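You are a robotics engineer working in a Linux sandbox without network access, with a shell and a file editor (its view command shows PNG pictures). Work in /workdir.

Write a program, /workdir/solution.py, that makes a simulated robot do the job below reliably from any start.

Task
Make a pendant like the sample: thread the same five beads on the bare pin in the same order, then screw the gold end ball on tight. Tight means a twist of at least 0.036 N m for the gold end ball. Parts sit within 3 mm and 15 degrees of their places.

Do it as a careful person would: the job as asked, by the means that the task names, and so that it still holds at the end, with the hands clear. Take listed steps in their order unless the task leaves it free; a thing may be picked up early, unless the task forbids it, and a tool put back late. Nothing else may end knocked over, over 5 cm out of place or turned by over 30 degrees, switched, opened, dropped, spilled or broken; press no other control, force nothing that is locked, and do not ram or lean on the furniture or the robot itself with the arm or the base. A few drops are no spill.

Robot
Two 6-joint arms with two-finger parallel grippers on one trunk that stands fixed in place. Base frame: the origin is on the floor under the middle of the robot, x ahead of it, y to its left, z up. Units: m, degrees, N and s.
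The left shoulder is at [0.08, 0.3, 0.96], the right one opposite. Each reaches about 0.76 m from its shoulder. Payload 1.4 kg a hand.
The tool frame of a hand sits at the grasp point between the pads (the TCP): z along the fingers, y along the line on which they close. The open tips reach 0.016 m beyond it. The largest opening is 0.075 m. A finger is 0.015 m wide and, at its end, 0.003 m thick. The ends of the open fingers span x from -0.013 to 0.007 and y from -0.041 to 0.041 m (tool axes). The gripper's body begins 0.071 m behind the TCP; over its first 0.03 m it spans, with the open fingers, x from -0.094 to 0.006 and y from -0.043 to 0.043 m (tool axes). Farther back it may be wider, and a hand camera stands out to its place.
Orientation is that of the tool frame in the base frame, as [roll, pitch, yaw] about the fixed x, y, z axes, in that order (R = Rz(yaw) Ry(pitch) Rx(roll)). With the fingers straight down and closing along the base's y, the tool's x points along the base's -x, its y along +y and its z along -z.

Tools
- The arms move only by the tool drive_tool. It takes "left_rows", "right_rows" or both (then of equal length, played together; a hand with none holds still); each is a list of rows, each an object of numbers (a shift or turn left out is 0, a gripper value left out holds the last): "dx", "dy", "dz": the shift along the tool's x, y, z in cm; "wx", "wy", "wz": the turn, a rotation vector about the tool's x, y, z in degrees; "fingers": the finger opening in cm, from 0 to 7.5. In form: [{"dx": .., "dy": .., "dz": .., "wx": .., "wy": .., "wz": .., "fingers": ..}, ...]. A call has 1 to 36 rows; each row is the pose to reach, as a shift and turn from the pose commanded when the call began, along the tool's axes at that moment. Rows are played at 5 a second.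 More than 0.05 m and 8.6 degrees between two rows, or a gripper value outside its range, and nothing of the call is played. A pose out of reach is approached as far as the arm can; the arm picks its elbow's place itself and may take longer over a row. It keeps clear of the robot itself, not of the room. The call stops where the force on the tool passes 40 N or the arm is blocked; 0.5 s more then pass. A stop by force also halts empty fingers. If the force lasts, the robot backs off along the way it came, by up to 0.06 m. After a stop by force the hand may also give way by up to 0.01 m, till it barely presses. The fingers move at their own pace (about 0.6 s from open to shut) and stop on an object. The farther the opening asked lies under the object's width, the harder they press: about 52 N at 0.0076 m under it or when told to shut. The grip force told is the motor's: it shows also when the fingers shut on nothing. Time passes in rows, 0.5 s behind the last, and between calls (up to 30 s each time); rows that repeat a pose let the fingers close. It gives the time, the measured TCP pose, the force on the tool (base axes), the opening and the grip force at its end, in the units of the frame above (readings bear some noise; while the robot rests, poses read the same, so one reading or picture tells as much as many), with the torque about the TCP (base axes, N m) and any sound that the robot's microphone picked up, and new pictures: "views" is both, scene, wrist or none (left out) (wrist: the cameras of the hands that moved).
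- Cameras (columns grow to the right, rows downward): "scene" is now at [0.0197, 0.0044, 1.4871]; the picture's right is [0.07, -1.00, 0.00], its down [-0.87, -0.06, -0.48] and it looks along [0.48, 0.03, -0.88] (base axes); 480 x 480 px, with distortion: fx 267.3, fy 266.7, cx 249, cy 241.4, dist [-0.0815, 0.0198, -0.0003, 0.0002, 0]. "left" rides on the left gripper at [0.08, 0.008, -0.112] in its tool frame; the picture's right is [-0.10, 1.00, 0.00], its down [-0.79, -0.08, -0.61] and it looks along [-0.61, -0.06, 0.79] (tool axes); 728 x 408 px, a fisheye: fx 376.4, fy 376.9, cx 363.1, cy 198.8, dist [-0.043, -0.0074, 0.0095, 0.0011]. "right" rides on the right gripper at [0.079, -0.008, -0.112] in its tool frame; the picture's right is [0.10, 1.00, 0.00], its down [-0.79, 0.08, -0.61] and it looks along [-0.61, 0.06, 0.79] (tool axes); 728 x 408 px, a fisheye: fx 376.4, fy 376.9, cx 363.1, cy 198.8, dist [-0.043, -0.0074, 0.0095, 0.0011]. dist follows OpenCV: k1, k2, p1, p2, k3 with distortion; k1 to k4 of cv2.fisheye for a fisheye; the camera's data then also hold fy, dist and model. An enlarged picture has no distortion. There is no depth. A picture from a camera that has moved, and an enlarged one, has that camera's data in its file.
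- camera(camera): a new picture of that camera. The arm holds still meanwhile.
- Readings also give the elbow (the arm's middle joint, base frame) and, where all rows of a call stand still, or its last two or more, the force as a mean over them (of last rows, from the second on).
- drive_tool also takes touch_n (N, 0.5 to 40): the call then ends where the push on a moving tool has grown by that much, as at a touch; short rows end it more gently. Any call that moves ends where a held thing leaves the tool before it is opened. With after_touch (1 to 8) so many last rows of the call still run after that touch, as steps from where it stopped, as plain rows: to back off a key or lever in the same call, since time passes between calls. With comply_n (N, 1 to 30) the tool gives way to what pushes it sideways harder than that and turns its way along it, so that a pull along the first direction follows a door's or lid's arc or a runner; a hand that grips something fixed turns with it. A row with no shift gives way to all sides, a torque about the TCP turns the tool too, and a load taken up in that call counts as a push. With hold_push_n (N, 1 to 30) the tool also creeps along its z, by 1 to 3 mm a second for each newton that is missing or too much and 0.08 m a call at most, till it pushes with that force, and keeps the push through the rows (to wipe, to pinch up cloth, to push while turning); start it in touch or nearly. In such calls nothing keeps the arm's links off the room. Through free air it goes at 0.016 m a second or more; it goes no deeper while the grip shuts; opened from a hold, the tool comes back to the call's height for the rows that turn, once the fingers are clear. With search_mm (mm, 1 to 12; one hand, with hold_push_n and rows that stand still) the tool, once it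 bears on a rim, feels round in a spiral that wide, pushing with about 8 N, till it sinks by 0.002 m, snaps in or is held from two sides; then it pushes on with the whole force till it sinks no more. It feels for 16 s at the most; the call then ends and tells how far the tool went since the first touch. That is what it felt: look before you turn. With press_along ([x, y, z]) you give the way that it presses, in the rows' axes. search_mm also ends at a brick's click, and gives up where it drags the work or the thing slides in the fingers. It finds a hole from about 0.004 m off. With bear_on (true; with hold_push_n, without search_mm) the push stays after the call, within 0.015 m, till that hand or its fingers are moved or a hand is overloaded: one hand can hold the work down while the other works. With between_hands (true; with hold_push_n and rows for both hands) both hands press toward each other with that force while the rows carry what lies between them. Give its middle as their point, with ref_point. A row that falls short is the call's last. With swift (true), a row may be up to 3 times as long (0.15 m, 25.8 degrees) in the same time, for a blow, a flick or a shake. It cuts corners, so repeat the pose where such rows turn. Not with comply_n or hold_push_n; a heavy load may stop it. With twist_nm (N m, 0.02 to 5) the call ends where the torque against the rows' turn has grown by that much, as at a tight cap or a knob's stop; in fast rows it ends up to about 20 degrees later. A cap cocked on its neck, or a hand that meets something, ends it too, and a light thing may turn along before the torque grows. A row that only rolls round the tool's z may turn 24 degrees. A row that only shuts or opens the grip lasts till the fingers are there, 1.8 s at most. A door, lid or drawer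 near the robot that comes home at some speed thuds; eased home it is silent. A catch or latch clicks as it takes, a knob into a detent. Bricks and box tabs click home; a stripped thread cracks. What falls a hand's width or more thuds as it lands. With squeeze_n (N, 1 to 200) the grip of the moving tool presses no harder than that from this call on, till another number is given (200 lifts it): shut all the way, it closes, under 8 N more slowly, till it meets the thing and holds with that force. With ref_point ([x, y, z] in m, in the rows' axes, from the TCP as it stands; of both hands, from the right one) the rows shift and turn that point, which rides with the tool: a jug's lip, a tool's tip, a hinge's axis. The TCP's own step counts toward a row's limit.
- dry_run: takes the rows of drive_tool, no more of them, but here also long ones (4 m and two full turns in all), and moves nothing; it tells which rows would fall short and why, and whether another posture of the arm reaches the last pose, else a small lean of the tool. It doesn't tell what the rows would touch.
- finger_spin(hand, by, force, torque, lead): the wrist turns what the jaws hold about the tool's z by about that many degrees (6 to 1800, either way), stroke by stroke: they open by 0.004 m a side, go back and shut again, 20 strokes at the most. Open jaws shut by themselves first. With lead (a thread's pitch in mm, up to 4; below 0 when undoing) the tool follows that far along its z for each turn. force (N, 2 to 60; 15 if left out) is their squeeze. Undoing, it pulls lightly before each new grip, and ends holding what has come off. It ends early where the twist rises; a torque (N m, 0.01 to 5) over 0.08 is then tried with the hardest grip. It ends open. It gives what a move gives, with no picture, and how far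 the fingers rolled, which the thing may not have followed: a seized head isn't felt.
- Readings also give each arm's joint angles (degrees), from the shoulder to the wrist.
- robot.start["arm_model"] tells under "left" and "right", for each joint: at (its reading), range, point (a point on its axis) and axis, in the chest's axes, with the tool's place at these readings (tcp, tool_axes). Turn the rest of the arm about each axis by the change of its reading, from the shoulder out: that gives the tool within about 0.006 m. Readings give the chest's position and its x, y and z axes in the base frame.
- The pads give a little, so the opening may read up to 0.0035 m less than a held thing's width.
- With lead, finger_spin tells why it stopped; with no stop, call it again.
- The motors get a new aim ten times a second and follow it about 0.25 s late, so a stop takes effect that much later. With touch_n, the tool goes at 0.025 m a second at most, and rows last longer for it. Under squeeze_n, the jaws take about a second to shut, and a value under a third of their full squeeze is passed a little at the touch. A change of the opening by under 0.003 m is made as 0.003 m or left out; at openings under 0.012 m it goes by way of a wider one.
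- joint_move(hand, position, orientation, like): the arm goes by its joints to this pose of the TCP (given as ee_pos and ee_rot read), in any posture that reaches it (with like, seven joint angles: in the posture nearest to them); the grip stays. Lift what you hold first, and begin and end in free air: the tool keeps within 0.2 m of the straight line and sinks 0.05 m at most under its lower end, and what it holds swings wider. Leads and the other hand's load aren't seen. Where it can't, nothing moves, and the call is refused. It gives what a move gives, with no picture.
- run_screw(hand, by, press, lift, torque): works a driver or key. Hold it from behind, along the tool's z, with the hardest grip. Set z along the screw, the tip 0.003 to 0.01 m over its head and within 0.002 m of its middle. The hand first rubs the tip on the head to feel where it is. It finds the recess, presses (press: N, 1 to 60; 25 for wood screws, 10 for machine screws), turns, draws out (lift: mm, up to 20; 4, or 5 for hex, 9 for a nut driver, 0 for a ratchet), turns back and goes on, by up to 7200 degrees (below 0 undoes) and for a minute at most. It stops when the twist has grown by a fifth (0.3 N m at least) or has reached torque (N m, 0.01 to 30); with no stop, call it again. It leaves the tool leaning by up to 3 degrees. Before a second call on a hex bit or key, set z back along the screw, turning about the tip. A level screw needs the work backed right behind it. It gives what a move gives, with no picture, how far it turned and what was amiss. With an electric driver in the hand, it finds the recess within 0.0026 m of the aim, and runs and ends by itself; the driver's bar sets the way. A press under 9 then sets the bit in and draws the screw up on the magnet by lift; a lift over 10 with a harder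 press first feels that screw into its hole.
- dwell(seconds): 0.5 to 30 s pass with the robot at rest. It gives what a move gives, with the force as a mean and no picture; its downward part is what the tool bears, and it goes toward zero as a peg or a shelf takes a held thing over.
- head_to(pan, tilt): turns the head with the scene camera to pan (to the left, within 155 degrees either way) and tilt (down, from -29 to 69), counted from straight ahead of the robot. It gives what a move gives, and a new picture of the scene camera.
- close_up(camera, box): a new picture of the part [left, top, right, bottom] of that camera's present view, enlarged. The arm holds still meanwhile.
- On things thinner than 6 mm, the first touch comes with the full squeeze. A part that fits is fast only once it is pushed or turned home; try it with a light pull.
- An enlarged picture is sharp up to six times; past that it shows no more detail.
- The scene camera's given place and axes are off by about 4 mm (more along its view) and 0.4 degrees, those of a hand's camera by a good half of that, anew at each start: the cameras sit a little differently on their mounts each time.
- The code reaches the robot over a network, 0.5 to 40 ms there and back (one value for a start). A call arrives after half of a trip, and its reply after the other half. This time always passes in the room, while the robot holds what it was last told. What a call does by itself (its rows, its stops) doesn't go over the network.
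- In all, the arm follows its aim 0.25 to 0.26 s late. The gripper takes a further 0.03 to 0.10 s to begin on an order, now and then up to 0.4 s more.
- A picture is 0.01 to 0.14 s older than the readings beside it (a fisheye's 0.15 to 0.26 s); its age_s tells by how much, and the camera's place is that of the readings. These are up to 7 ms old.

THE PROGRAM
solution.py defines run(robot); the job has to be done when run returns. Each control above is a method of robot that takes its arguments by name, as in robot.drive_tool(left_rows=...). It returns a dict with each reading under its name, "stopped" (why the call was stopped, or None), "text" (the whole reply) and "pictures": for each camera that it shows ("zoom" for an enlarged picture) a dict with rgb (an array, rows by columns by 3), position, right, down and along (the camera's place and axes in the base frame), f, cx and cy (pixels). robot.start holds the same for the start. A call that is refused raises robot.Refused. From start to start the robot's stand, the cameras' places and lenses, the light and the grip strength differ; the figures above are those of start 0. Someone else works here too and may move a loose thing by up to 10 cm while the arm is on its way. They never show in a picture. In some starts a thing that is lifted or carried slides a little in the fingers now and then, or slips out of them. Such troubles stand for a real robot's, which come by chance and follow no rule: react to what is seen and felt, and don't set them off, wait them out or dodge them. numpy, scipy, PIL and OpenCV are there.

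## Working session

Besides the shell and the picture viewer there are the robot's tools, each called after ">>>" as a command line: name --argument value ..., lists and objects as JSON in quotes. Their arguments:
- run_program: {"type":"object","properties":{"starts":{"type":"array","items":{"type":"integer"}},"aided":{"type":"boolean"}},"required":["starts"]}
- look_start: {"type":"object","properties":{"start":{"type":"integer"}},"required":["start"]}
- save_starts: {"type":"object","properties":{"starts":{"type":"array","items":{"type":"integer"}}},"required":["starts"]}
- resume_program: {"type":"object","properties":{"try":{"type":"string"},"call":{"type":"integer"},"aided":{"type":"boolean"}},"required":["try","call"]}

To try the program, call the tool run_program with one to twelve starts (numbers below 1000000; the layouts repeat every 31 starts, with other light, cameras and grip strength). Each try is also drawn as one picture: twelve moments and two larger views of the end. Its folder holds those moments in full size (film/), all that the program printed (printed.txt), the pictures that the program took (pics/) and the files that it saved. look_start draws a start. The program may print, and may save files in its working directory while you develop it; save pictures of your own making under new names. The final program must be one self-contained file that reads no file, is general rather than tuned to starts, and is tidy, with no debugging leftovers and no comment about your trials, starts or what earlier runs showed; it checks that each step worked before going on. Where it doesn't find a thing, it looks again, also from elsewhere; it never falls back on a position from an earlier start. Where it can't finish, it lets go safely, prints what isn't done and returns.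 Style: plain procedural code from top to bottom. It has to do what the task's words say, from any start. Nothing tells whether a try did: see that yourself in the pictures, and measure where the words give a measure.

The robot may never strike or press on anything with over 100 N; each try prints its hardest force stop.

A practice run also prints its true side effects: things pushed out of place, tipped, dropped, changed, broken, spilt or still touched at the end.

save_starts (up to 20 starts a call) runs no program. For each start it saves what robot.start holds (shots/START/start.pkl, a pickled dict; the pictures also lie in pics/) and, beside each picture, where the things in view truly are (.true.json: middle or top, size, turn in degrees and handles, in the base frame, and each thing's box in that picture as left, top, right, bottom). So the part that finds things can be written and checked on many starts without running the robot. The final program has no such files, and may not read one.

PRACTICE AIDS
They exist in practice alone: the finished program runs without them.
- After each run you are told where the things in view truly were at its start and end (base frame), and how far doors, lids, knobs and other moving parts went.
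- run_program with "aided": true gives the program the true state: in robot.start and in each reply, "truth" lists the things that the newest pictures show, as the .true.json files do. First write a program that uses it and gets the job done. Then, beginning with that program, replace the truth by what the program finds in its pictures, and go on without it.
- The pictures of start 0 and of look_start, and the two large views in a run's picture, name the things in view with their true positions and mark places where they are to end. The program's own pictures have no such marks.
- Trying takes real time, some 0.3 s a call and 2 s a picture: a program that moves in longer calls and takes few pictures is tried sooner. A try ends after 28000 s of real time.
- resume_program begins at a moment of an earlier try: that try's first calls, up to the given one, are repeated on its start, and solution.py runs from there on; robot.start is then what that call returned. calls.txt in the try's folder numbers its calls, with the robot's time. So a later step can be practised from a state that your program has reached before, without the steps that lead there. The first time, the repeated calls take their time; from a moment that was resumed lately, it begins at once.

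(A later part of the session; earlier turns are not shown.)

```bash
cd /workdir; ls; ls src; cat mk.sh; cat src/a_base.py src/b_arm.py
```

```text
__pycache__
an26.py
an28.py
an29.py
cal1.py
cal2.py
cal3.py
calres.pkl
col.pkl
col1.py
d6.py
e1.py
e2.py
e3.py
e4.py
e5.py
e6.py
kin.py
kin2.py
lib0.py
mk.sh
mont.py
obs.pkl
off.py
pics
plot.py
runs
shots
solution.py
src
src_old
src_v2
start0
t27.py
t_stack.py
t_stack2.py
t_survey.py
t_tips.py
t_tips2.py
t_tips3.py
tab.py
tips1.py
vis0.py
vis1.py
a_base.py
b_arm.py
c_vis.py
d_cal.py
e_survey.py
f_pick.py
g_thread.py
x0.py
x1.py
x10.py
x11.py
x12.py
x13.py
x2.py
x3.py
x4.py
x5.py
x6.py
x6b.py
x7.py
x7b.py
x8.py
x9.py
#!/bin/bash
cd /workdir/src && cat [a-h]_*.py "$@" > ../solution.py && cd .. && python3 -m py_compile solution.py
from functools import partial

import cv2
import numpy as np
from scipy import ndimage
from scipy.optimize import least_squares
from scipy.spatial.transform import Rotation
import pickle  #D
np.set_printoptions(linewidth=200, suppress=True, precision=2)  #D
DBG = []  #D
LOG = open('dbg.txt', 'w')  #D
def log(*a): print(f"{NOW.get('time', 0):6.1f}", *a, file=LOG, flush=True)  #D
def keep(name, im): DBG.append(name); cv2.imwrite(f'd{len(DBG):03d}_{name}.jpg', im)  #D

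MM = 0.001
UP = np.array([0.0, 0.0, 1.0])
OTHER = {'left': 'right', 'right': 'left'}
SIDE = {'left': 1, 'right': -1}

# The arm: its six working joints and the lost motion (degrees) of each.
JOINTS = [0, 1, 3, 4, 5, 6]
PLAY = np.array([0.4, 1.8, 1.0, 0.75, 0.5, 0.5])

# The hand, in tool axes: where a bead is held, and the pads' front corners.
GRASP = np.array([0.0, 0.0, 0.010])
PAD_CORNER = np.array([0.005, 0.0, 0.016])
FINGER_OUTLINES = {
    -1: [(-2.75, -7.6), (0, 0), (1.0, -0.15), (1.8, 0.1), (2.8, -0.7), (5.05, -7.6)],
    1: [(-5.4, -7.6), (-2.85, -0.5), (-1.6, 0.35), (-0.8, 0), (0, 0), (1.1, -7.6)]}

# Leaning one way the hand's camera looks at the fingertips from the side; leaning the other way,
# with the wrist rolled round, it looks straight down on them.
SIDE_TILT = 35
OVERHEAD_LEAN = 25
OVERHEAD_ROLL = -113

# The parts: radius, half axis along the bore and half height (mm), and their tone.
SHAPES = {'green': (8.0, 6.6, 5.5), 'pink': (8.0, 6.6, 5.5), 'blue': (8.0, 6.6, 5.5),
          'red': (7.0, 5.4, 4.5), 'white': (8.47, 8.3, 6.5), 'gold': (7.05, 7.05, 6.5),
          'silver': (7.25, 5.5, 4.5), 'black': (7.0, 5.4, 4.5)}
TONES = {'green': (4.84, -0.31, -0.26), 'pink': (5.08, 0.59, 0.2), 'blue': (4.9, -0.04, 0.47),
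         'black': (4.57, 0.15, -0.01), 'red': (4.78, 0.75, 0), 'white': (5.32, 0.11, -0.02),
         'silver': (5.27, 0.11, -0.05), 'gold': (5.12, 0.23, -0.31)}
FLUTES, FLUTE_DEPTH = 12, 0.035
MOUTH_RADII = (1.9, 2.7)
PIN_RADIUS = 1.5
PIN_FLAT = 0.62
PIN_THREAD = 6.5
PIN_LENGTH = 61 * MM
HOLDER_TO_TIP = 63 * MM
BEAD_COUNT = 5
FELT = (185, 90)
PEDESTAL_HEIGHT = 13 * MM
HOLDER_HEIGHT = 27 * MM
HOLDER = [(17.65, 13.67, 0), (17.65, 13.67, 15), (24.5, 19.5, 15)]

NOW = {}     # the latest readings
ARMS = {}    # what is known about each arm
PLACES = {}  # where the things are
BOARD = {'tones': {}}  # the board's middle and axes, and the tones of its beads
LAST = {}  #D


class Trouble(Exception):
    """A step can't be finished."""


def unit(v):
    return np.asarray(v, float) / np.linalg.norm(v)


def rotation(degrees):
    return cv2.Rodrigues(np.radians(np.asarray(degrees, float)))[0]


def turn_of(R):
    return Rotation.from_matrix(R).as_rotvec(degrees=True)


def attitude(yaw, tilt=SIDE_TILT):
    """Fingers down, leaning by tilt toward the heading yaw."""
    return rotation([0, 0, yaw]) @ rotation([0, -tilt, 0]) @ np.diag([-1.0, 1.0, -1.0])


# ---------------------------------------------------------------- the arms

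def chain(hand, q, point=(0, 0, 0)):
    """Place of a point of the tool, the tool's axes and their Jacobian at the joint angles q."""
    model = ARMS[hand]['model']
    R, shift = np.array(NOW['chest axes'], float).T, ARMS[hand]['chest']
    axes, pivots = [], []
    for i, angle in zip(JOINTS, q):
        axis, pivot = unit(R @ model['axis'][i]), R @ model['point'][i] + shift
        turn = rotation(axis * (angle - model['at'][i]))
        R, shift = turn @ R, turn @ (shift - pivot) + pivot
        axes.append(axis)
        pivots.append(pivot)
    tool = R @ np.transpose(model['tool_axes'])
    place = R @ model['tcp'] + shift + tool @ point
    return place, tool, np.c_[np.radians(np.cross(axes, place - np.array(pivots))), axes].T


def joints_for(hand, place, tool, q, point=(0, 0, 0)):
    for _ in range(12):
        p, R, jacobian = chain(hand, q, point)
        step = np.linalg.solve(jacobian, np.r_[place - p, turn_of(tool @ R.T)])
        q = q + step / max(1, np.abs(step).max() / 15)
        if np.abs(step).max() < 0.002:
            return q
    raise Trouble(f'the {hand} hand does not reach that far')


def read_pose(hand):
    return (np.array(NOW[hand + '_ee_pos']),
            Rotation.from_euler('xyz', NOW[hand + '_ee_rot'], degrees=True).as_matrix())


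def true_pose(hand, point=GRASP):
    """Where a point of the tool is once the joints' zero errors are allowed for."""
    return chain(hand, ARMS[hand]['q'] + ARMS[hand]['zero'], point)[:2]


def note(reply):
    NOW.update(reply)
    for hand, arm in ARMS.items():
        arm['q'] = joints_for(hand, *read_pose(hand), np.array(NOW[hand + '_joint angles'])[JOINTS])
    return reply


def play(robot, hand, path, opening=None, **options):
    """Command a path of joint angles. Gives the reason why it was cut short, if it was."""
    arm = ARMS[hand]
    for k in range(0, len(path), 36):
        p0, R0, _ = chain(hand, arm['aim'])
        rows = []
        for q in path[k:k + 36]:
            p, R, _ = chain(hand, q)
            row = np.r_[R0.T @ (p - p0) * 100, turn_of(R0.T @ R)].tolist()
            rows.append(dict(zip(('dx', 'dy', 'dz', 'wx', 'wy', 'wz'), row)))
        if opening is not None:
            rows[0]['fingers'] = float(opening * 100)
        stopped = note(robot.drive_tool(**{hand + '_rows': rows}, **options))['stopped']
        arm['aim'] = arm['q'] if stopped else q
        if stopped:
            log('   stopped', hand, stopped)  #D
            return stopped
    return None


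def aimed_pose(hand, point=GRASP):
    return chain(hand, ARMS[hand]['aim'] + ARMS[hand]['zero'], point)[:2]


def path_through(hand, poses, point=GRASP):
    arm = ARMS[hand]
    q, path = arm['aim'] + arm['zero'], []
    for place, tool in poses:
        q = joints_for(hand, place, tool, q, point)
        path.append(q - arm['zero'])
    return path


def line(start, end, pace):
    """Poses along a straight line with an even turn."""
    turn = turn_of(end[1] @ start[1].T)
    count = 1 + int(max(np.linalg.norm(end[0] - start[0]) / pace, np.linalg.norm(turn) / 6))
    return [(start[0] + share * (end[0] - start[0]), rotation(share * turn) @ start[1])
            for share in np.arange(1, count + 1) / count]


def travel(robot, hand, stops, opening=None, pace=0.025, point=GRASP):
    """Carry a point of the tool along straight lines through some poses (place, axes)."""
    poses = [aimed_pose(hand, point)]
    for stop in stops:
        poses += line(poses[-1], stop, pace)
    stopped = play(robot, hand, path_through(hand, poses[1:] + poses[-1:], point), opening)
    if stopped:
        raise Trouble(f'the {hand} arm was stopped: {stopped}')


def creep_to(robot, hand, target, sideways, height, point=GRASP, stride=4 * MM, tries=14):
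    """Ease a point of the tool to a target; the joints' friction is outdone by aiming past it."""
    for _ in range(tries):
        miss = target - true_pose(hand, point)[0]
        log('     creep', hand, miss / MM, NOW[hand + '_wrist_force'])  #D
        if np.linalg.norm(miss[:2]) < sideways and abs(miss[2]) < height:
            return True
        aim, tool = aimed_pose(hand, point)
        step = np.clip(miss * [0.6, 0.6, 0.8], -stride, stride)
        travel(robot, hand, [(aim + step, tool)], pace=2 * MM, point=point)
    return False


def set_fingers(robot, hand, opening, **options):
    play(robot, hand, [ARMS[hand]['aim']] * 3, opening, **options)
    log('   fingers', hand, opening, NOW[hand + '_opening'], NOW[hand + '_finger_force'], NOW['stopped'] or '', [l for l in NOW['text'].split('\n') if 'sound' in l or 'hear' in l])  #D
    return NOW[hand + '_opening']


def heading(hand, place):
    """The yaw in which the arm stretches toward a place."""
    reach = place - ARMS[hand]['chest'] - ARMS[hand]['model']['point'][0]
    return np.degrees(np.arctan2(reach[1], reach[0]))


def overhead_joints(hand, place):
    """The joint angles that put the grasp point at a place, with the camera right above it."""
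    def misfit(q):
        p, R, _ = chain(hand, np.r_[q, OVERHEAD_ROLL], GRASP)
        return np.r_[(p - place) * 5, R[2, 1], R[2, 0] - np.sin(np.radians(OVERHEAD_LEAN))]
    return np.r_[least_squares(misfit, [40, 40, 80, 55, 115]).x, OVERHEAD_ROLL]


def overhead(hand, place):
    return chain(hand, overhead_joints(hand, place) + ARMS[hand]['zero'] * [0, 0, 0, 0, 0, 0])[1]


def swing(robot, hand, q, opening=None):
    """Go to other joint angles through free air."""
    start = ARMS[hand]['aim']
    count = 1 + int(np.linalg.norm((q - start) * [1.4, 1.4, 1.2, 1, 1, 1]) / 5)
    stopped = play(robot, hand, [start + (q - start) * min(1, k / count) for k in range(1, count + 2)], opening)
    if stopped:
        raise Trouble(f'the {hand} arm was stopped: {stopped}')
```

```bash
cd /workdir; cat src/c_vis.py src/d_cal.py
```

```text
# ---------------------------------------------------------------- pictures

def project(pic, points):
    d = np.asarray(points, float) - pic['position']
    depth = np.maximum(d @ pic['along'], 1e-6)
    a, b = d @ pic['right'] / depth, d @ pic['down'] / depth
    r, k, scale = np.hypot(a, b) + 1e-9, pic.get('dist'), 1
    if pic.get('model') == 'fisheye':
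        t = np.arctan(r)
        scale = t * (1 + k[0] * t ** 2 + k[1] * t ** 4 + k[2] * t ** 6 + k[3] * t ** 8) / r
    elif k is not None:
        scale = 1 + k[0] * r ** 2 + k[1] * r ** 4
    return np.stack([pic['cx'] + pic['f'] * a * scale, pic['cy'] + pic.get('fy', pic['f']) * b * scale], -1)


def moved_camera(pic, old, new):
    """The same picture, with its camera carried from one pose (place, axes) to another."""
    turn = new[1] @ old[1].T
    axes = {key: turn @ pic[key] for key in ('right', 'down', 'along')}
    return {**pic, **axes, 'position': new[0] + turn @ (pic['position'] - old[0])}


def placed(hand, pic):
    return moved_camera(pic, read_pose(hand), true_pose(hand, ARMS[hand]['mount']))


def enlarge(robot, name, camera, point, radius):
    rows, columns = camera['rgb'].shape[:2]
    half = radius / np.linalg.norm(point - camera['position']) * camera['f']
    half = int(np.clip(half, max(rows, columns) / 12, rows / 2))
    u, v = np.clip(project(camera, point), half, [columns - half, rows - half]).astype(int).tolist()
    reply = note(robot.close_up(camera=name, box=[u - half, v - half, u + half, v + half]))
    NOW['seen truth'] = reply.get('truth', [])  #D
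    return reply['pictures']['zoom']


def hand_camera(hand):
    return moved_camera(ARMS[hand]['camera'], ARMS[hand]['first pose'], true_pose(hand, ARMS[hand]['mount']))


def look(robot, hand, point, radius=0.02):
    """An enlarged picture of what lies round a point, from a hand's camera."""
    return placed(hand, enlarge(robot, hand, hand_camera(hand), point, radius))


def view_axes(pic, point, up=UP):
    ray = unit(point - pic['position'])
    across = unit(np.cross(ray, up))
    return across, np.cross(ray, across), ray


def facing(pic, point, half, step, up=UP):
    """The picture redrawn as seen straight toward a point, at step metres a pixel there."""
    across, down, _ = view_axes(pic, point, up)
    n = int(round(half / step))
    grid = np.arange(-n, n + 1) * step
    uv = project(pic, point + grid[None, :, None] * across + grid[:, None, None] * down).astype(np.float32)
    rgb = pic['rgb'].astype(np.float32)
    shrink = step * pic['f'] / np.linalg.norm(point - pic['position'])
    if shrink > 1.3:
        rgb = cv2.GaussianBlur(rgb, (0, 0), 0.4 * shrink)
    return np.clip(cv2.remap(rgb, uv[..., 0], uv[..., 1], cv2.INTER_CUBIC, borderMode=cv2.BORDER_REPLICATE), 0, 255)


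def at_height(pic, point, height):
    """The points of the same rays that lie at a height."""
    ray = point - pic['position']
    return pic['position'] + ray * (height - pic['position'][2]) / ray[..., 2:]


def edge_maps(image, sigma, bins=24):
    """How clear an edge runs through each pixel, for each of so many directions."""
    g = cv2.GaussianBlur(np.log(image + 30), (0, 0), sigma)
    grey = g.mean(2, keepdims=True)
    g = np.concatenate([grey, 1.5 * (g - grey)], 2)
    gx, gy = cv2.Sobel(g, cv2.CV_32F, 1, 0) * sigma / 8, cv2.Sobel(g, cv2.CV_32F, 0, 1) * sigma / 8
    xx, yy, xy = (gx * gx).sum(2), (gy * gy).sum(2), (gx * gy).sum(2)
    size = np.sqrt(xx + yy) + 1e-6
    strength = size / (0.006 + np.sqrt(cv2.GaussianBlur(xx + yy, (0, 0), 3 * sigma)) + 0.5 * size)
    cos2, sin2 = (xx - yy) / size ** 2, 2 * xy / size ** 2
    return [(strength * np.maximum(cos2 * np.cos(a) + sin2 * np.sin(a), 0) ** 3).astype(np.float32)
            for a in np.arange(bins) * 2 * np.pi / bins]


def tones(image):
    """Brightness, redness and blueness, all logarithmic."""
    g = np.log(image + 8.0)
    return np.stack([g.mean(-1), g[..., 0] - g[..., 1], g[..., 2] - g[..., 1]], -1)


def unlikeness(seen, tone):
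    return np.linalg.norm((seen - tone) / [0.25, 0.09, 0.09], axis=-1)


def likeness(image, tone, radius):
    smooth = cv2.medianBlur(image.astype(np.uint8), 2 * int(radius) + 1)
    return 1 / (1 + (unlikeness(tones(smooth), tone) / 2.2) ** 4)


def match(pic, point, outlines, search, step, scales=(1,), up=UP, tone=None, tag=None):
    """Find one of some outlines (rows of x, y, normal angle, weight) near a point.

    Gives its place, as far away as its size tells, and a score from 0 to 1.
    """
    trials = [(outline, scale) for outline in outlines for scale in scales]
    reach = max(np.abs(outline[:, :2]).max() * scale for outline, scale in trials)
    image = facing(pic, point, search + reach + 4 * step, step, up)
    distance = np.linalg.norm(point - pic['position'])
    maps = edge_maps(image, max(1.0, 0.9 * distance / pic['f'] / step))
    n, m = len(image) // 2, int(round(search / step))
    score = np.zeros((len(trials), 2 * m + 1, 2 * m + 1), np.float32)
    for k, (outline, scale) in enumerate(trials):
        bins = np.round(outline[:, 2] / np.pi * len(maps)).astype(int) % len(maps)
        for (x, y), b, weight in zip(outline[:, :2] * scale / step + n, bins, outline[:, 3] / outline[:, 3].sum()):
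            score[k] += weight * cv2.getRectSubPix(maps[b], score.shape[1:], (float(x), float(y)))
    if tone is not None:
        score *= likeness(image, tone, 3 * MM / step)[n - m:n + m + 1, n - m:n + m + 1]
    k, i, j = np.unravel_index(score.argmax(), score.shape)
    outline, scale = trials[k]
    across, down, _ = view_axes(pic, point, up)
    seen = point + (j - m) * step * across + (i - m) * step * down
    if tag:  #D
        o = image.astype(np.uint8)[:, :, ::-1].copy()  #D
        for x in outline[:, :2] * scale / step + n + [j - m, i - m]: cv2.circle(o, tuple(np.round(x).astype(int)), 1 if n > 120 else 0, (0, 255, 255), -1)  #D
        o = cv2.resize(o, (300, 300), interpolation=cv2.INTER_AREA); cv2.putText(o, f'{len(DBG) + 1} {tag} {score.max():.2f}', (2, 14), 0, 0.5, (0, 255, 0)); keep(tag, o)  #D
    return pic['position'] + unit(seen - pic['position']) * distance / scale, float(score.max())


def spread(share, count):
    """Scales about 1."""
    return 1 + np.linspace(-share, share, count)


def polyline(corners, spacing=0.2):
    """Outline rows along some corners (mm)."""
    rows = []
    for a, b in zip(np.array(corners[:-1], float), np.array(corners[1:], float)):
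        count = max(2, int(np.linalg.norm(b - a) / spacing))
        normal = np.arctan2(a[0] - b[0], b[1] - a[1])
        rows += [[*(a + (b - a) * (i + 0.5) / count) * MM, normal, 1] for i in range(count)]
    return np.array(rows)


def rings(*radii):
    """Outline rows of circles (mm) about one middle."""
    angle = (np.arange(48) + 0.5) * 2 * np.pi / 48
    return np.vstack([np.c_[r * MM * np.cos(angle), r * MM * np.sin(angle), angle, np.ones(48)] for r in radii])


def flattened(pic, point, others):
    """Where other points appear (mm) in the view straight toward a point."""
    across, down, ray = view_axes(pic, point)
    d = np.asarray(others) - pic['position']
    return np.stack([d @ across, d @ down], -1) / (d @ ray)[..., None] * ((point - pic['position']) @ ray) / MM


def bead_outlines(name, pic, point):
    """The silhouettes that an upright bead can show; a fluted one has several."""
    radius, half_axis, half_height = SHAPES[name]
    t = np.linspace(-1, 1, 41) * np.arcsin(half_height / half_axis)
    r, z = radius * np.cos(t), half_axis * np.sin(t)
    angle = (np.arange(96) + 0.5) * 2 * np.pi / 96
    nx, ny = np.cos(angle), np.sin(angle)
    s = unit(point - pic['position']) @ UP
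    c, flat = np.sqrt(1 - s * s), np.hypot(nx, ny * s)
    i = np.argmax(flat[:, None] * r + (ny * c)[:, None] * z, 1)
    rim = np.c_[r[i] * nx / flat, r[i] * ny * s * s / flat + z[i] * c] * MM
    if name != 'silver' or c > 0.4:
        return [np.c_[rim, angle, np.ones(96)]]
    waves = [FLUTES * angle + phase for phase in np.arange(8) * np.pi / 4]
    return [np.c_[rim * (1 + FLUTE_DEPTH * np.cos(wave))[:, None], angle + FLUTES * FLUTE_DEPTH * np.sin(wave), np.ones(96)]
            for wave in waves]


def refine_bead(pic, name, point, search):
    """A bead's middle near a point, at that point's height, and the score."""
    seen, _ = match(pic, point, bead_outlines(name, pic, point), search, 0.13 * MM, spread(0.03, 5))
    seen, score = match(pic, seen, bead_outlines(name, pic, seen), 0.4 * MM, 0.05 * MM, spread(0.015, 7), tag=name)
    LAST['size'] = (seen[2] - point[2]) / MM  #D
    return at_height(pic, seen, point[2]), score


def spot_bead(name, pic, point, search):
    """Roughly where a bead is, told from others by its tone, and the score."""
    seen, score = match(pic, point, bead_outlines(name, pic, point)[::2], search, 0.4 * MM, spread(0.04, 3), tone=TONES[name])
    return at_height(pic, seen, point[2]), score


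def find_bead(pic, name, point, search):
    seen, score = refine_bead(pic, name, spot_bead(name, pic, point, search)[0], 2 * MM)
    return seen, score * min(1, 2 * likeness(facing(pic, seen, 4 * MM, 0.5 * MM), TONES[name], 8)[8, 8])


def find_tip(pic, tip, search):
    """The tip of the pin from above: a small flat within the rim of its cone."""
    seen, _ = match(pic, tip, [rings(PIN_FLAT, PIN_FLAT, PIN_RADIUS)], search, 0.07 * MM)
    seen, score = match(pic, seen, [rings(PIN_FLAT, PIN_FLAT, PIN_RADIUS)], 0.3 * MM, 0.04 * MM, tag='tip')
    return at_height(pic, seen, tip[2]), score


def outside(outline, *covers):
    """The rows of an outline that the hull of some others doesn't hide."""
    hull = cv2.convexHull((np.vstack(covers)[:, :2] / MM).astype(np.float32))
    return outline[[cv2.pointPolygonTest(hull, (x, y), True) < -0.3 for x, y in outline[:, :2] / MM]]


def plate_outline(pic, top, plate, spacing):
    """The edges of a level rectangle (half length, half width, drop; mm) of a holder."""
    corners = np.array([(1, 1, -1), (1, -1, -1), (-1, -1, -1), (-1, 1, -1), (1, 1, -1)]) * plate * MM
    return polyline(flattened(pic, top, top + corners @ BOARD['axes'].T), spacing)


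def spot_holder(pic, top, search, step=0.6 * MM):
    """Roughly where the middle of a holder's top is, and the score."""
    upper, lower, foot = [plate_outline(pic, top, plate, 1.5) for plate in HOLDER]
    seen, score = match(pic, top, [np.r_[upper, outside(foot, upper, lower)]], search, step, spread(0.02, 3))
    return at_height(pic, seen, top[2]), score


def crossing(sightings):
    """The point nearest to several rays, each given by the camera's place and a point on it."""
    across = [np.eye(3) - np.outer(unit(b - a), unit(b - a)) for a, b in sightings]
    return np.linalg.solve(sum(across), sum(m @ b for m, (_, b) in zip(across, sightings)))


# ---------------------------------------------------------------- calibration

def wake(robot):
    NOW.update(robot.start)
    for hand in OTHER:
        ARMS[hand] = {'model': robot.start['arm_model'][hand], 'chest': np.array(NOW['chest position']),
                      'zero': np.zeros(6), 'mount': np.zeros(3), 'sightings': [],
                      'camera': robot.start['pictures'][hand], 'first pose': read_pose(hand)}
    note(robot.start)
    for arm in ARMS.values():
        arm['aim'] = arm['q']


def calibrate_mount(robot, hand):
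    """Find out from the hand's own fingertips where its camera truly sits."""
    corner, tool = true_pose(hand, PAD_CORNER)
    pic = look(robot, hand, corner, 0.028)
    gap = NOW[hand + '_opening'] + 0.5 * MM
    found = []
    for way, corners in FINGER_OUTLINES.items():
        outline = polyline(np.array(corners) * [SIDE[hand], 1])
        outline[:, 3] = 1 / (1 - outline[:, 1] / (2 * MM))
        point = corner + tool[:, 1] * way * SIDE[hand] * gap / 2
        point, _ = match(pic, point, [outline], 11 * MM, 0.15 * MM, up=-tool[:, 2])
        point, _ = match(pic, point, [outline], 0.5 * MM, 0.04 * MM, up=-tool[:, 2], tag='tip')
        found.append(point)
    span = found[1] - found[0]
    scale = gap / np.linalg.norm(span)
    seen = pic['position'] + (np.mean(found, 0) - pic['position']) * scale
    log('mount', hand, tool.T @ (corner - seen) / MM, scale, tool.T @ span / MM)  #D
    if abs(scale - 1) > 0.14 or abs(unit(span) @ tool[:, 1]) < 0.998:
        return False
    ARMS[hand]['mount'] = ARMS[hand]['mount'] + tool.T @ (corner - seen)
    return True


def record(hand, place, pic, point):
    """A sighting of a known place: the joint angles, and the ray to it in the tool's axes."""
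    origin, tool = true_pose(hand, np.zeros(3))
    return place, ARMS[hand]['q'], tool.T @ (pic['position'] - origin), tool.T @ unit(point - pic['position'])


def fit_zeros(hand, sightings):
    """Find the joints' zero errors that make the rays meet their places. Gives each ray's miss."""
    def misfit(zero):
        rows = []
        for place, q, eye, ray in sightings:
            origin, tool, _ = chain(hand, q + zero, eye)
            rows.append(np.cross(place - origin, tool @ ray) / MM)
        return np.r_[np.ravel(rows), zero / 5]
    fit = least_squares(misfit, ARMS[hand]['zero'], loss='cauchy', f_scale=1.5)
    ARMS[hand]['zero'] = fit.x
    misses = np.linalg.norm(fit.fun[:-6].reshape(-1, 3), axis=1) * MM
    log('zeros', hand, fit.x, (misses / MM).round(1))  #D
    return misses


def register(robot, hand):
    """Correct the arm's model by the beads that its camera shows. Gives how many of them agree."""
    arm = ARMS[hand]
    raw = note(robot.camera(camera=hand))['pictures'][hand]
    for search in (8 * MM if arm['sightings'] else 32 * MM, 8 * MM, 3 * MM):
        pic, fresh = placed(hand, raw), []
        for name in SHAPES.keys() & PLACES.keys():
            if (np.abs(project(pic, PLACES[name]) / pic['rgb'].shape[1::-1] - 0.5) < 0.47).all():
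                point, score = find_bead(pic, name, PLACES[name], search)
                log('    sight', name, round(score, 2), ((point - PLACES[name]) / MM)[:2])  #D
                if score > 0.45:
                    fresh.append(record(hand, PLACES[name], pic, point))
        misses = fit_zeros(hand, fresh + arm['sightings'])[:len(fresh)]
    agreeing = [sighting for sighting, miss in zip(fresh, misses) if miss < 3 * MM]
    arm['sightings'] += agreeing
    return len(agreeing)
```

```bash
cd /workdir; cat src/e_survey.py src/f_pick.py src/g_thread.py
```

```text
# ---------------------------------------------------------------- the survey

def find_board(pic):
    """The purple board is the bluest wide patch before the robot; its size tells how high it lies."""
    step = 1 * MM
    x, y = np.mgrid[0.15:0.85:step, -0.6:0.6:step]
    guess = NOW['chest position'][2] - 0.15
    uv = project(pic, np.dstack([x, y, np.full_like(x, guess)])).astype(np.float32)
    blueness = cv2.remap(tones(pic['rgb'])[..., 2].astype(np.float32), uv[..., 0], uv[..., 1], cv2.INTER_LINEAR)
    smooth = cv2.blur(blueness, (81, 81))
    i, j = np.unravel_index(smooth.argmax(), smooth.shape)
    patch = ndimage.binary_fill_holes(cv2.blur(blueness, (3, 3)) > smooth[i, j] - 0.13)
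    labels = ndimage.label(cv2.morphologyEx(patch.astype(np.uint8), cv2.MORPH_OPEN, np.ones((31, 31))))[0]
    corners = cv2.boxPoints(cv2.minAreaRect(np.argwhere(labels == labels[i, j]).astype(np.float32)))
    corners = np.c_[corners * step + [x[0, 0], y[0, 0]], np.full(4, guess)]
    short, long = sorted(np.diff(corners[:3], axis=0), key=np.linalg.norm)
    scales = np.array(FELT) * 2 * MM / [np.linalg.norm(long), np.linalg.norm(short)]
    log('board', scales)  #D
    if abs(scales[0] / scales[1] - 1) > 0.08 or abs(scales[0] - 1) > 0.3:
        return False
    BOARD['middle'] = pic['position'] + (corners.mean(0) - pic['position']) * scales[0]
    BOARD['axes'] = rotation([0, 0, np.degrees(np.arctan2(long[1], long[0])) % 180])
    return True


def scan(tiles, spot, height, taken):
    """Spot a thing cell by cell over the board: the best place, with its picture, clear of some taken lines."""
    finds = []
    for along in np.linspace(-5, 5, 6) / 6 * FELT[0] * MM:
        for across in np.linspace(-2, 2, 3) / 3 * FELT[1] * MM:
            pic = tiles[int(along > 0)]
            place, score = spot(pic, BOARD['middle'] + BOARD['axes'] @ [along, across, height], 32 * MM)
            clear = [np.linalg.norm(flattened(pic, place, np.linspace(foot, top, 12)), axis=1).min() > radius
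                     for foot, top, radius in taken]
            if all(clear) and (np.abs((place - BOARD['middle']) @ BOARD['axes'][:, :2]) / MM < FELT).all():
                finds.append((score, place, pic))
    return max(finds, key=lambda find: find[0])[1:]


def map_things(tiles):
    """Find the two holders and the loose parts. The holder with a gold ball over it bears the sample."""
    taken, holders = [], []
    for _ in range(2):
        top, pic = scan(tiles, spot_holder, HOLDER_HEIGHT, taken)
        top, score = spot_holder(pic, top, 3 * MM, 0.2 * MM)
        log('holder', top / MM, round(score, 2))  #D
        if score < 0.3:
            return False
        tip = top + HOLDER_TO_TIP * UP
        taken += [(top - HOLDER_HEIGHT * UP, top, 28), (top, tip, 12)]
        holders.append((find_bead(pic, 'gold', tip, 5 * MM)[1], tip))
    log('balls', np.array([h[0] for h in holders]))  #D
    (_, PLACES['pin']), (_, PLACES['sample']) = sorted(holders, key=lambda holder: holder[0])
    for name in SHAPES:
        place, pic = scan(tiles, partial(spot_bead, name), PEDESTAL_HEIGHT + half_height(name), taken)
        place, score = find_bead(pic, name, place, 2 * MM)
        log('survey', name, place / MM, round(score, 2))  #D
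        if score > 0.3:
            PLACES[name] = place
            taken.append((place, place, 10))
            if name != 'gold':
                BOARD['tones'].setdefault(name, band_tone(pic, name, place))
    return True


def band_tone(pic, name, place):
    """The tone of that part of a bead which stays in sight with another on top of it."""
    step = 0.2 * MM
    image = facing(pic, place, 9 * MM, step)
    rim = bead_outlines(name, pic, place)[0][:, :2]
    cover = rim + (flattened(pic, place, place + 2 * half_height(name) * UP) + [0, 1]) * MM
    band = np.zeros(image.shape[:2], np.uint8)
    for corners, value in ((0.85 * rim, 1), (cover, 0)):
        cv2.fillConvexPoly(band, np.round(corners / step + len(image) // 2).astype(np.int32), value)
    return np.median(tones(image)[band > 0], 0)


def read_stack(pic, tip):
    """The beads of a finished pendant from the bottom up, told by the tones of the loose ones."""
    ball, score = find_bead(pic, 'gold', tip, 6 * MM)
    foot, order = ball - PIN_LENGTH * UP, []
    while score > 0.15 and len(order) < BEAD_COUNT:
        unlike = {name: unlikeness(band_tone(pic, name, foot + half_height(name) * UP), tone)
                  for name, tone in BOARD['tones'].items() if name not in order}
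        name = min(unlike, key=unlike.get)
        log('stack', round(score, 2), [(n, round(float(unlike[n]), 2)) for n in sorted(unlike, key=unlike.get)[:2]])  #D
        if unlike[name] > 1.5:
            break
        order.append(name)
        foot = foot + 2 * half_height(name) * UP
    return order


def survey(robot):
    for pan in (0, -25, 25):
        wide = note(robot.head_to(pan=pan, tilt=56))['pictures']['scene']
        if not (find_board(wide) and find_board(enlarge(robot, 'scene', wide, BOARD['middle'], 0.25))):
            continue
        half = BOARD['axes'][:, 0] * FELT[0] * MM / 2
        if map_things([enlarge(robot, 'scene', wide, BOARD['middle'] + side * half + 0.02 * UP, 0.135) for side in (-1, 1)]):
            return
    raise Trouble('the bead board was not found')


# ---------------------------------------------------------------- picking

def half_height(name):
    return SHAPES[name][2] * MM


def in_hand(hand, pic, name, held):
    """Where the part sits in the hand (tool axes), where its lower mouth is, and the score."""
    place, tool = true_pose(hand, held)
    seen, score = match(pic, place, bead_outline(name, pic, place), 4 * MM, 0.1 * MM, (0.98, 1, 1.02), tag=name)
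    seen = at_height(pic, seen, place[2])
    axis = half_height(name) * UP
    if name != 'gold':
        top, clear = match(pic, seen + axis, rings(*MOUTH_RADII), 3 * MM, 0.08 * MM, tag='mouth')
        axis = at_height(pic, top, seen[2] + axis[2]) - seen
        log('     mouth', round(clear, 2), 'tilt', np.degrees(axis[:2] / axis[2]))  #D
    return held + tool.T @ (seen - place), seen - axis, score


def pick(robot, hand, name):
    bead = PLACES[name]
    tool = overhead(hand, bead)
    travel(robot, hand, [(np.r_[bead[:2], PLACES['pin'][2] + 0.025], tool), (bead + 0.035 * UP, tool)], opening=0.028)
    search = 15 * MM
    for rise in (0.018, 0.007, 0, 0, 0, 0, 0, 0):
        pic = look(robot, hand, bead)
        seen, score = find_bead(pic, name, bead, search, 0.05)
        bead, search = at_height(pic, seen, PLACES[name][2]), 5 * MM
        miss = bead - true_pose(hand)[0]
        log('pick', name, 'miss', miss / MM, round(miss @ tool[:, 1] / MM, 2), 'score', round(score, 2), 'vs map', (seen - PLACES[name]) / MM)  #D
        if abs(miss @ tool[:, 1]) < 0.5 * MM and np.linalg.norm(miss[:2]) < 1.2 * MM and abs(miss[2]) < 2 * MM:
            break
        creep_to(robot, hand, bead + rise * UP, 0.4 * MM if rise == 0 else 1.5 * MM, (2 if rise == 0 else 4) * MM, stride=0.02, tries=3)
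    place, tool = true_pose(hand)
    held = GRASP + tool.T @ (bead - place)
    set_fingers(robot, hand, 0, squeeze_n=10)
    log('  gripped', in_hand(hand, look(robot, hand, bead), name, held)[0] / MM)  #D
    place, tool = aimed_pose(hand)
    travel(robot, hand, [(place + 0.025 * UP, tool)], pace=0.004)
    held, mouth, score = in_hand(hand, look(robot, hand, true_pose(hand, held)[0]), name, held)
    log('  lifted', held / MM, round(score, 2), NOW[hand + '_opening'])  #D
    return held


# ---------------------------------------------------------------- threading

def thread(robot, hand, name, held, depth):
    """Lower the held part over the pin, till its lower mouth is that deep below the tip."""
    tip = PLACES['pin']
    tool = overhead(hand, tip + 0.01 * UP)
    ahead = unit(tool[:, 2] * [1, 1, 0])
    place, axes = aimed_pose(hand, held)
    beside = tip - 0.018 * ahead + (half_height(name) + 0.012) * UP
    travel(robot, hand, [(np.r_[place[:2], tip[2] + 0.03], axes), (beside + 0.012 * UP, tool), (beside, tool)], point=held)
    pic = look(robot, hand, tip, 0.03)
    tip, score = find_tip(pic, tip, 10 * MM)
    log('tip', name, (tip - PLACES['pin']) / MM, round(score, 2))  #D
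    holder = tip - HOLDER_TO_TIP * UP
    first = holder_edges(pic, holder, true_pose(hand, PAD_CORNER)[0], ahead)
    for k in range(20):
        held, mouth, score = in_hand(hand, pic, name, held)
        drift, alike = shift_between(first, holder_edges(pic, holder, true_pose(hand, PAD_CORNER)[0], ahead))
        miss = tip + drift - mouth
        off, gap = np.linalg.norm(miss[:2]), -miss[2]
        log('  miss', miss / MM, 'drift', drift[:2] / MM, round(alike, 1), 'held', held / MM, round(score, 2), 'truth', truth_of(name), NOW[hand + '_wrist_force'])  #D
        if gap < 2 * MM - depth:
            return True
        if gap < -1 * MM:
            miss[2] += -depth
        elif off < 0.7 * MM and gap < 5.5 * MM:
            miss[2] += -3 * MM
        else:
            miss[2] = -np.clip(gap - 4 * MM, -2 * MM, 4 * MM)
        creep_to(robot, hand, true_pose(hand, held)[0] + miss, 0.4 * MM, 1.5 * MM, held, 0.02 if k == 0 else 4 * MM, 3)
        pic = look(robot, hand, tip, 0.03)
        if name == 'gold' and gap < -3 * MM: return True  #D
    return False
```

```bash
cd /workdir; cat src/x0.py; echo -----; cat src/x9.py; echo -----; cat src/x13.py; echo ----
```

```text
OFF={'black':(-45,65,823.5),'blue':(-45,110,824.5),'silver':(-50,-110,823.5),'gold':(-50,-155,826),'green':(30,110,824.5),'pink':(30,155,824.5),'red':(-50,-65,823.5),'white':(-45,155,825.5)}
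def truth_places(robot):
    T={t['name']:np.array(t['centre']) for t in robot.start['truth']}
    pin=T['sample pendant']-[0.05,-0.135,0]; pin[2]=0
    for k,v in OFF.items(): PLACES[k]=pin+np.array(v)*MM
    PLACES['pin']=pin+0.896*UP
def truth(name):
    return [(t['name'],t['centre'],t.get('tilt'),t.get('yaw')) for t in NOW.get('truth',[]) if name in t['name']]
def pin_yaw(hand):
    return (heading('left',PLACES['pin'])+heading('right',PLACES['pin']))/2-25*SIDE[hand]
def watch_place(hand):
    a=np.radians(pin_yaw(hand))
    return PLACES['pin']-0.16*np.array([np.cos(a),np.sin(a),0])+0.035*UP
-----

def truth_of(name):
    for t in NOW.get('seen truth',[]):
        if name in t['name']: return ((np.array(t['centre'])-PLACES['pin'])/MM).round().tolist(),t.get('tilt')
def store(name,**k):
    pickle.dump((ARMS,PLACES,k),open(name+'.pkl','wb')); log('STORED',name)
def park(robot,hand):
    place,tool=aimed_pose(hand)
    P=np.array([0.33,0.36*SIDE[hand],0.97])
    travel(robot,hand,[(np.r_[place[:2],max(place[2],0.925)],tool)])
    swing(robot,hand,overhead_joints(hand,P)-ARMS[hand]['zero'])
def run(robot):
    wake(robot); truth_places(robot)
    for hand in OTHER:
        p,R=true_pose(hand)
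        travel(robot,hand,[(p+0.09*UP,R)],opening=0.034)
        calibrate_mount(robot,hand)
        swing(robot,hand,overhead_joints(hand,np.array([0.33,0.36*SIDE[hand],0.97])))
    current=None
    for name in ('green','silver','white','pink','black','gold'):
        hand=max(OTHER,key=lambda h:min(overhead_joints(h,P)[2] for P in (PLACES[name],PLACES['pin']+0.02*UP)))
        log('HAND',name,hand,overhead_joints(hand,PLACES[name]),overhead_joints(hand,PLACES['pin']+0.02*UP))
        if hand!=current:
            if current: park(robot,current)
            P=np.r_[PLACES[name][:2]*0.7+PLACES['pin'][:2]*0.3-[0.03,0],0.94]
            swing(robot,hand,overhead_joints(hand,P)-ARMS[hand]['zero'],0.075)
            if not ARMS[hand]['sightings']:
                register(robot,hand,0.03)
                P=PLACES['pin']+[-0.03,0,0.03]
                travel(robot,hand,[(P,overhead(hand,P))])
                register(robot,hand,0.012)
            current=hand
        held=pick(robot,hand,name)
        thread(robot,hand,name,held,5*MM if name=='gold' else half_height(name)+5*MM)
        set_fingers(robot,hand,0.028)
        place,tool=aimed_pose(hand)
        travel(robot,hand,[(np.r_[place[:2],0.925],tool)],pace=0.008)
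        look(robot,hand,PLACES['pin'])
        log('RESULT',name,truth_of(name))
        store(name)
-----
def dither(robot,hand,q):
    H=np.array([0.37,0.9,0.5,0.4,0.3,0.25])
    play(robot,hand,[q+a*H*[1,0,0,0,1,0]+b*H*[0,1,0,0,0,0]+c*H*[0,0,1,1,0,1] for a,b,c in zip((1.2,1.2,-1.1,-1.1,0.9,0.9,-0.7,-0.7,0,0),(1,-1,1,-1,1,-1,0.8,-0.6,0,0),(0,1,1,-1,-1,0.8,0.8,-0.6,0,0))])
def run(robot):
    wake(robot); truth_places(robot); BOARD['axes']=rotation([0,0,90])
    hand='left' if PLACES['pin'][1]>-0.03 else 'right'
    for h in OTHER:
        p,R=true_pose(h)
        travel(robot,h,[(p+0.09*UP,R)],opening=0.034)
        if h==hand: calibrate_mount(robot,h)
        swing(robot,h,overhead_joints(h,np.array([0.33,0.36*SIDE[h],0.97])))
    P=PLACES['pin']+[-0.02,0.0,0.045]
    swing(robot,hand,overhead_joints(hand,P),0.075)
    register(robot,hand)
    tip=PLACES['pin']; P=tip+0.016*UP; R=overhead(hand,P)
    travel(robot,hand,[(P,R)],opening=0.04)
    arm=ARMS[hand]; rec=[]; rng=np.random.default_rng(1)
    def see():
        pic=look(robot,hand,tip,0.02)
        seen,score=find_tip(pic,tip,10*MM)
        return true_pose(hand)[0]-seen
    for k in range(8):
        for mode in 'CSW':
            dither(robot,hand,path_through(hand,[(P+rng.uniform(-1,1,3)*2*MM,R)])[0])
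            out=[see()]
            for dz in (9*MM,3*MM,3*MM):
                p,T=aimed_pose(hand); q=arm['aim']; J=chain(hand,q,GRASP)[2]
                if mode=='C': d=path_through(hand,[(p-dz*UP,T)])[0]-q
                else: d=np.array([0,-dz/J[2,1],0,0,0,0])
                rows=[q+d*s for s in ((0.4,0.7,1) if dz>5*MM else (1,))]
                if mode=='W': rows=[q+d*s+w*np.array([0,0,0.25,-0.27,0,0]) for s,w in zip((0.4,0.7,0.9,1,1),(1,-1,1,-1,0))]
                play(robot,hand,rows); out.append(see())
            rec.append((mode,np.array(out)))
    pickle.dump((rec,ARMS,PLACES,hand),open('rec.pkl','wb'))
----
```

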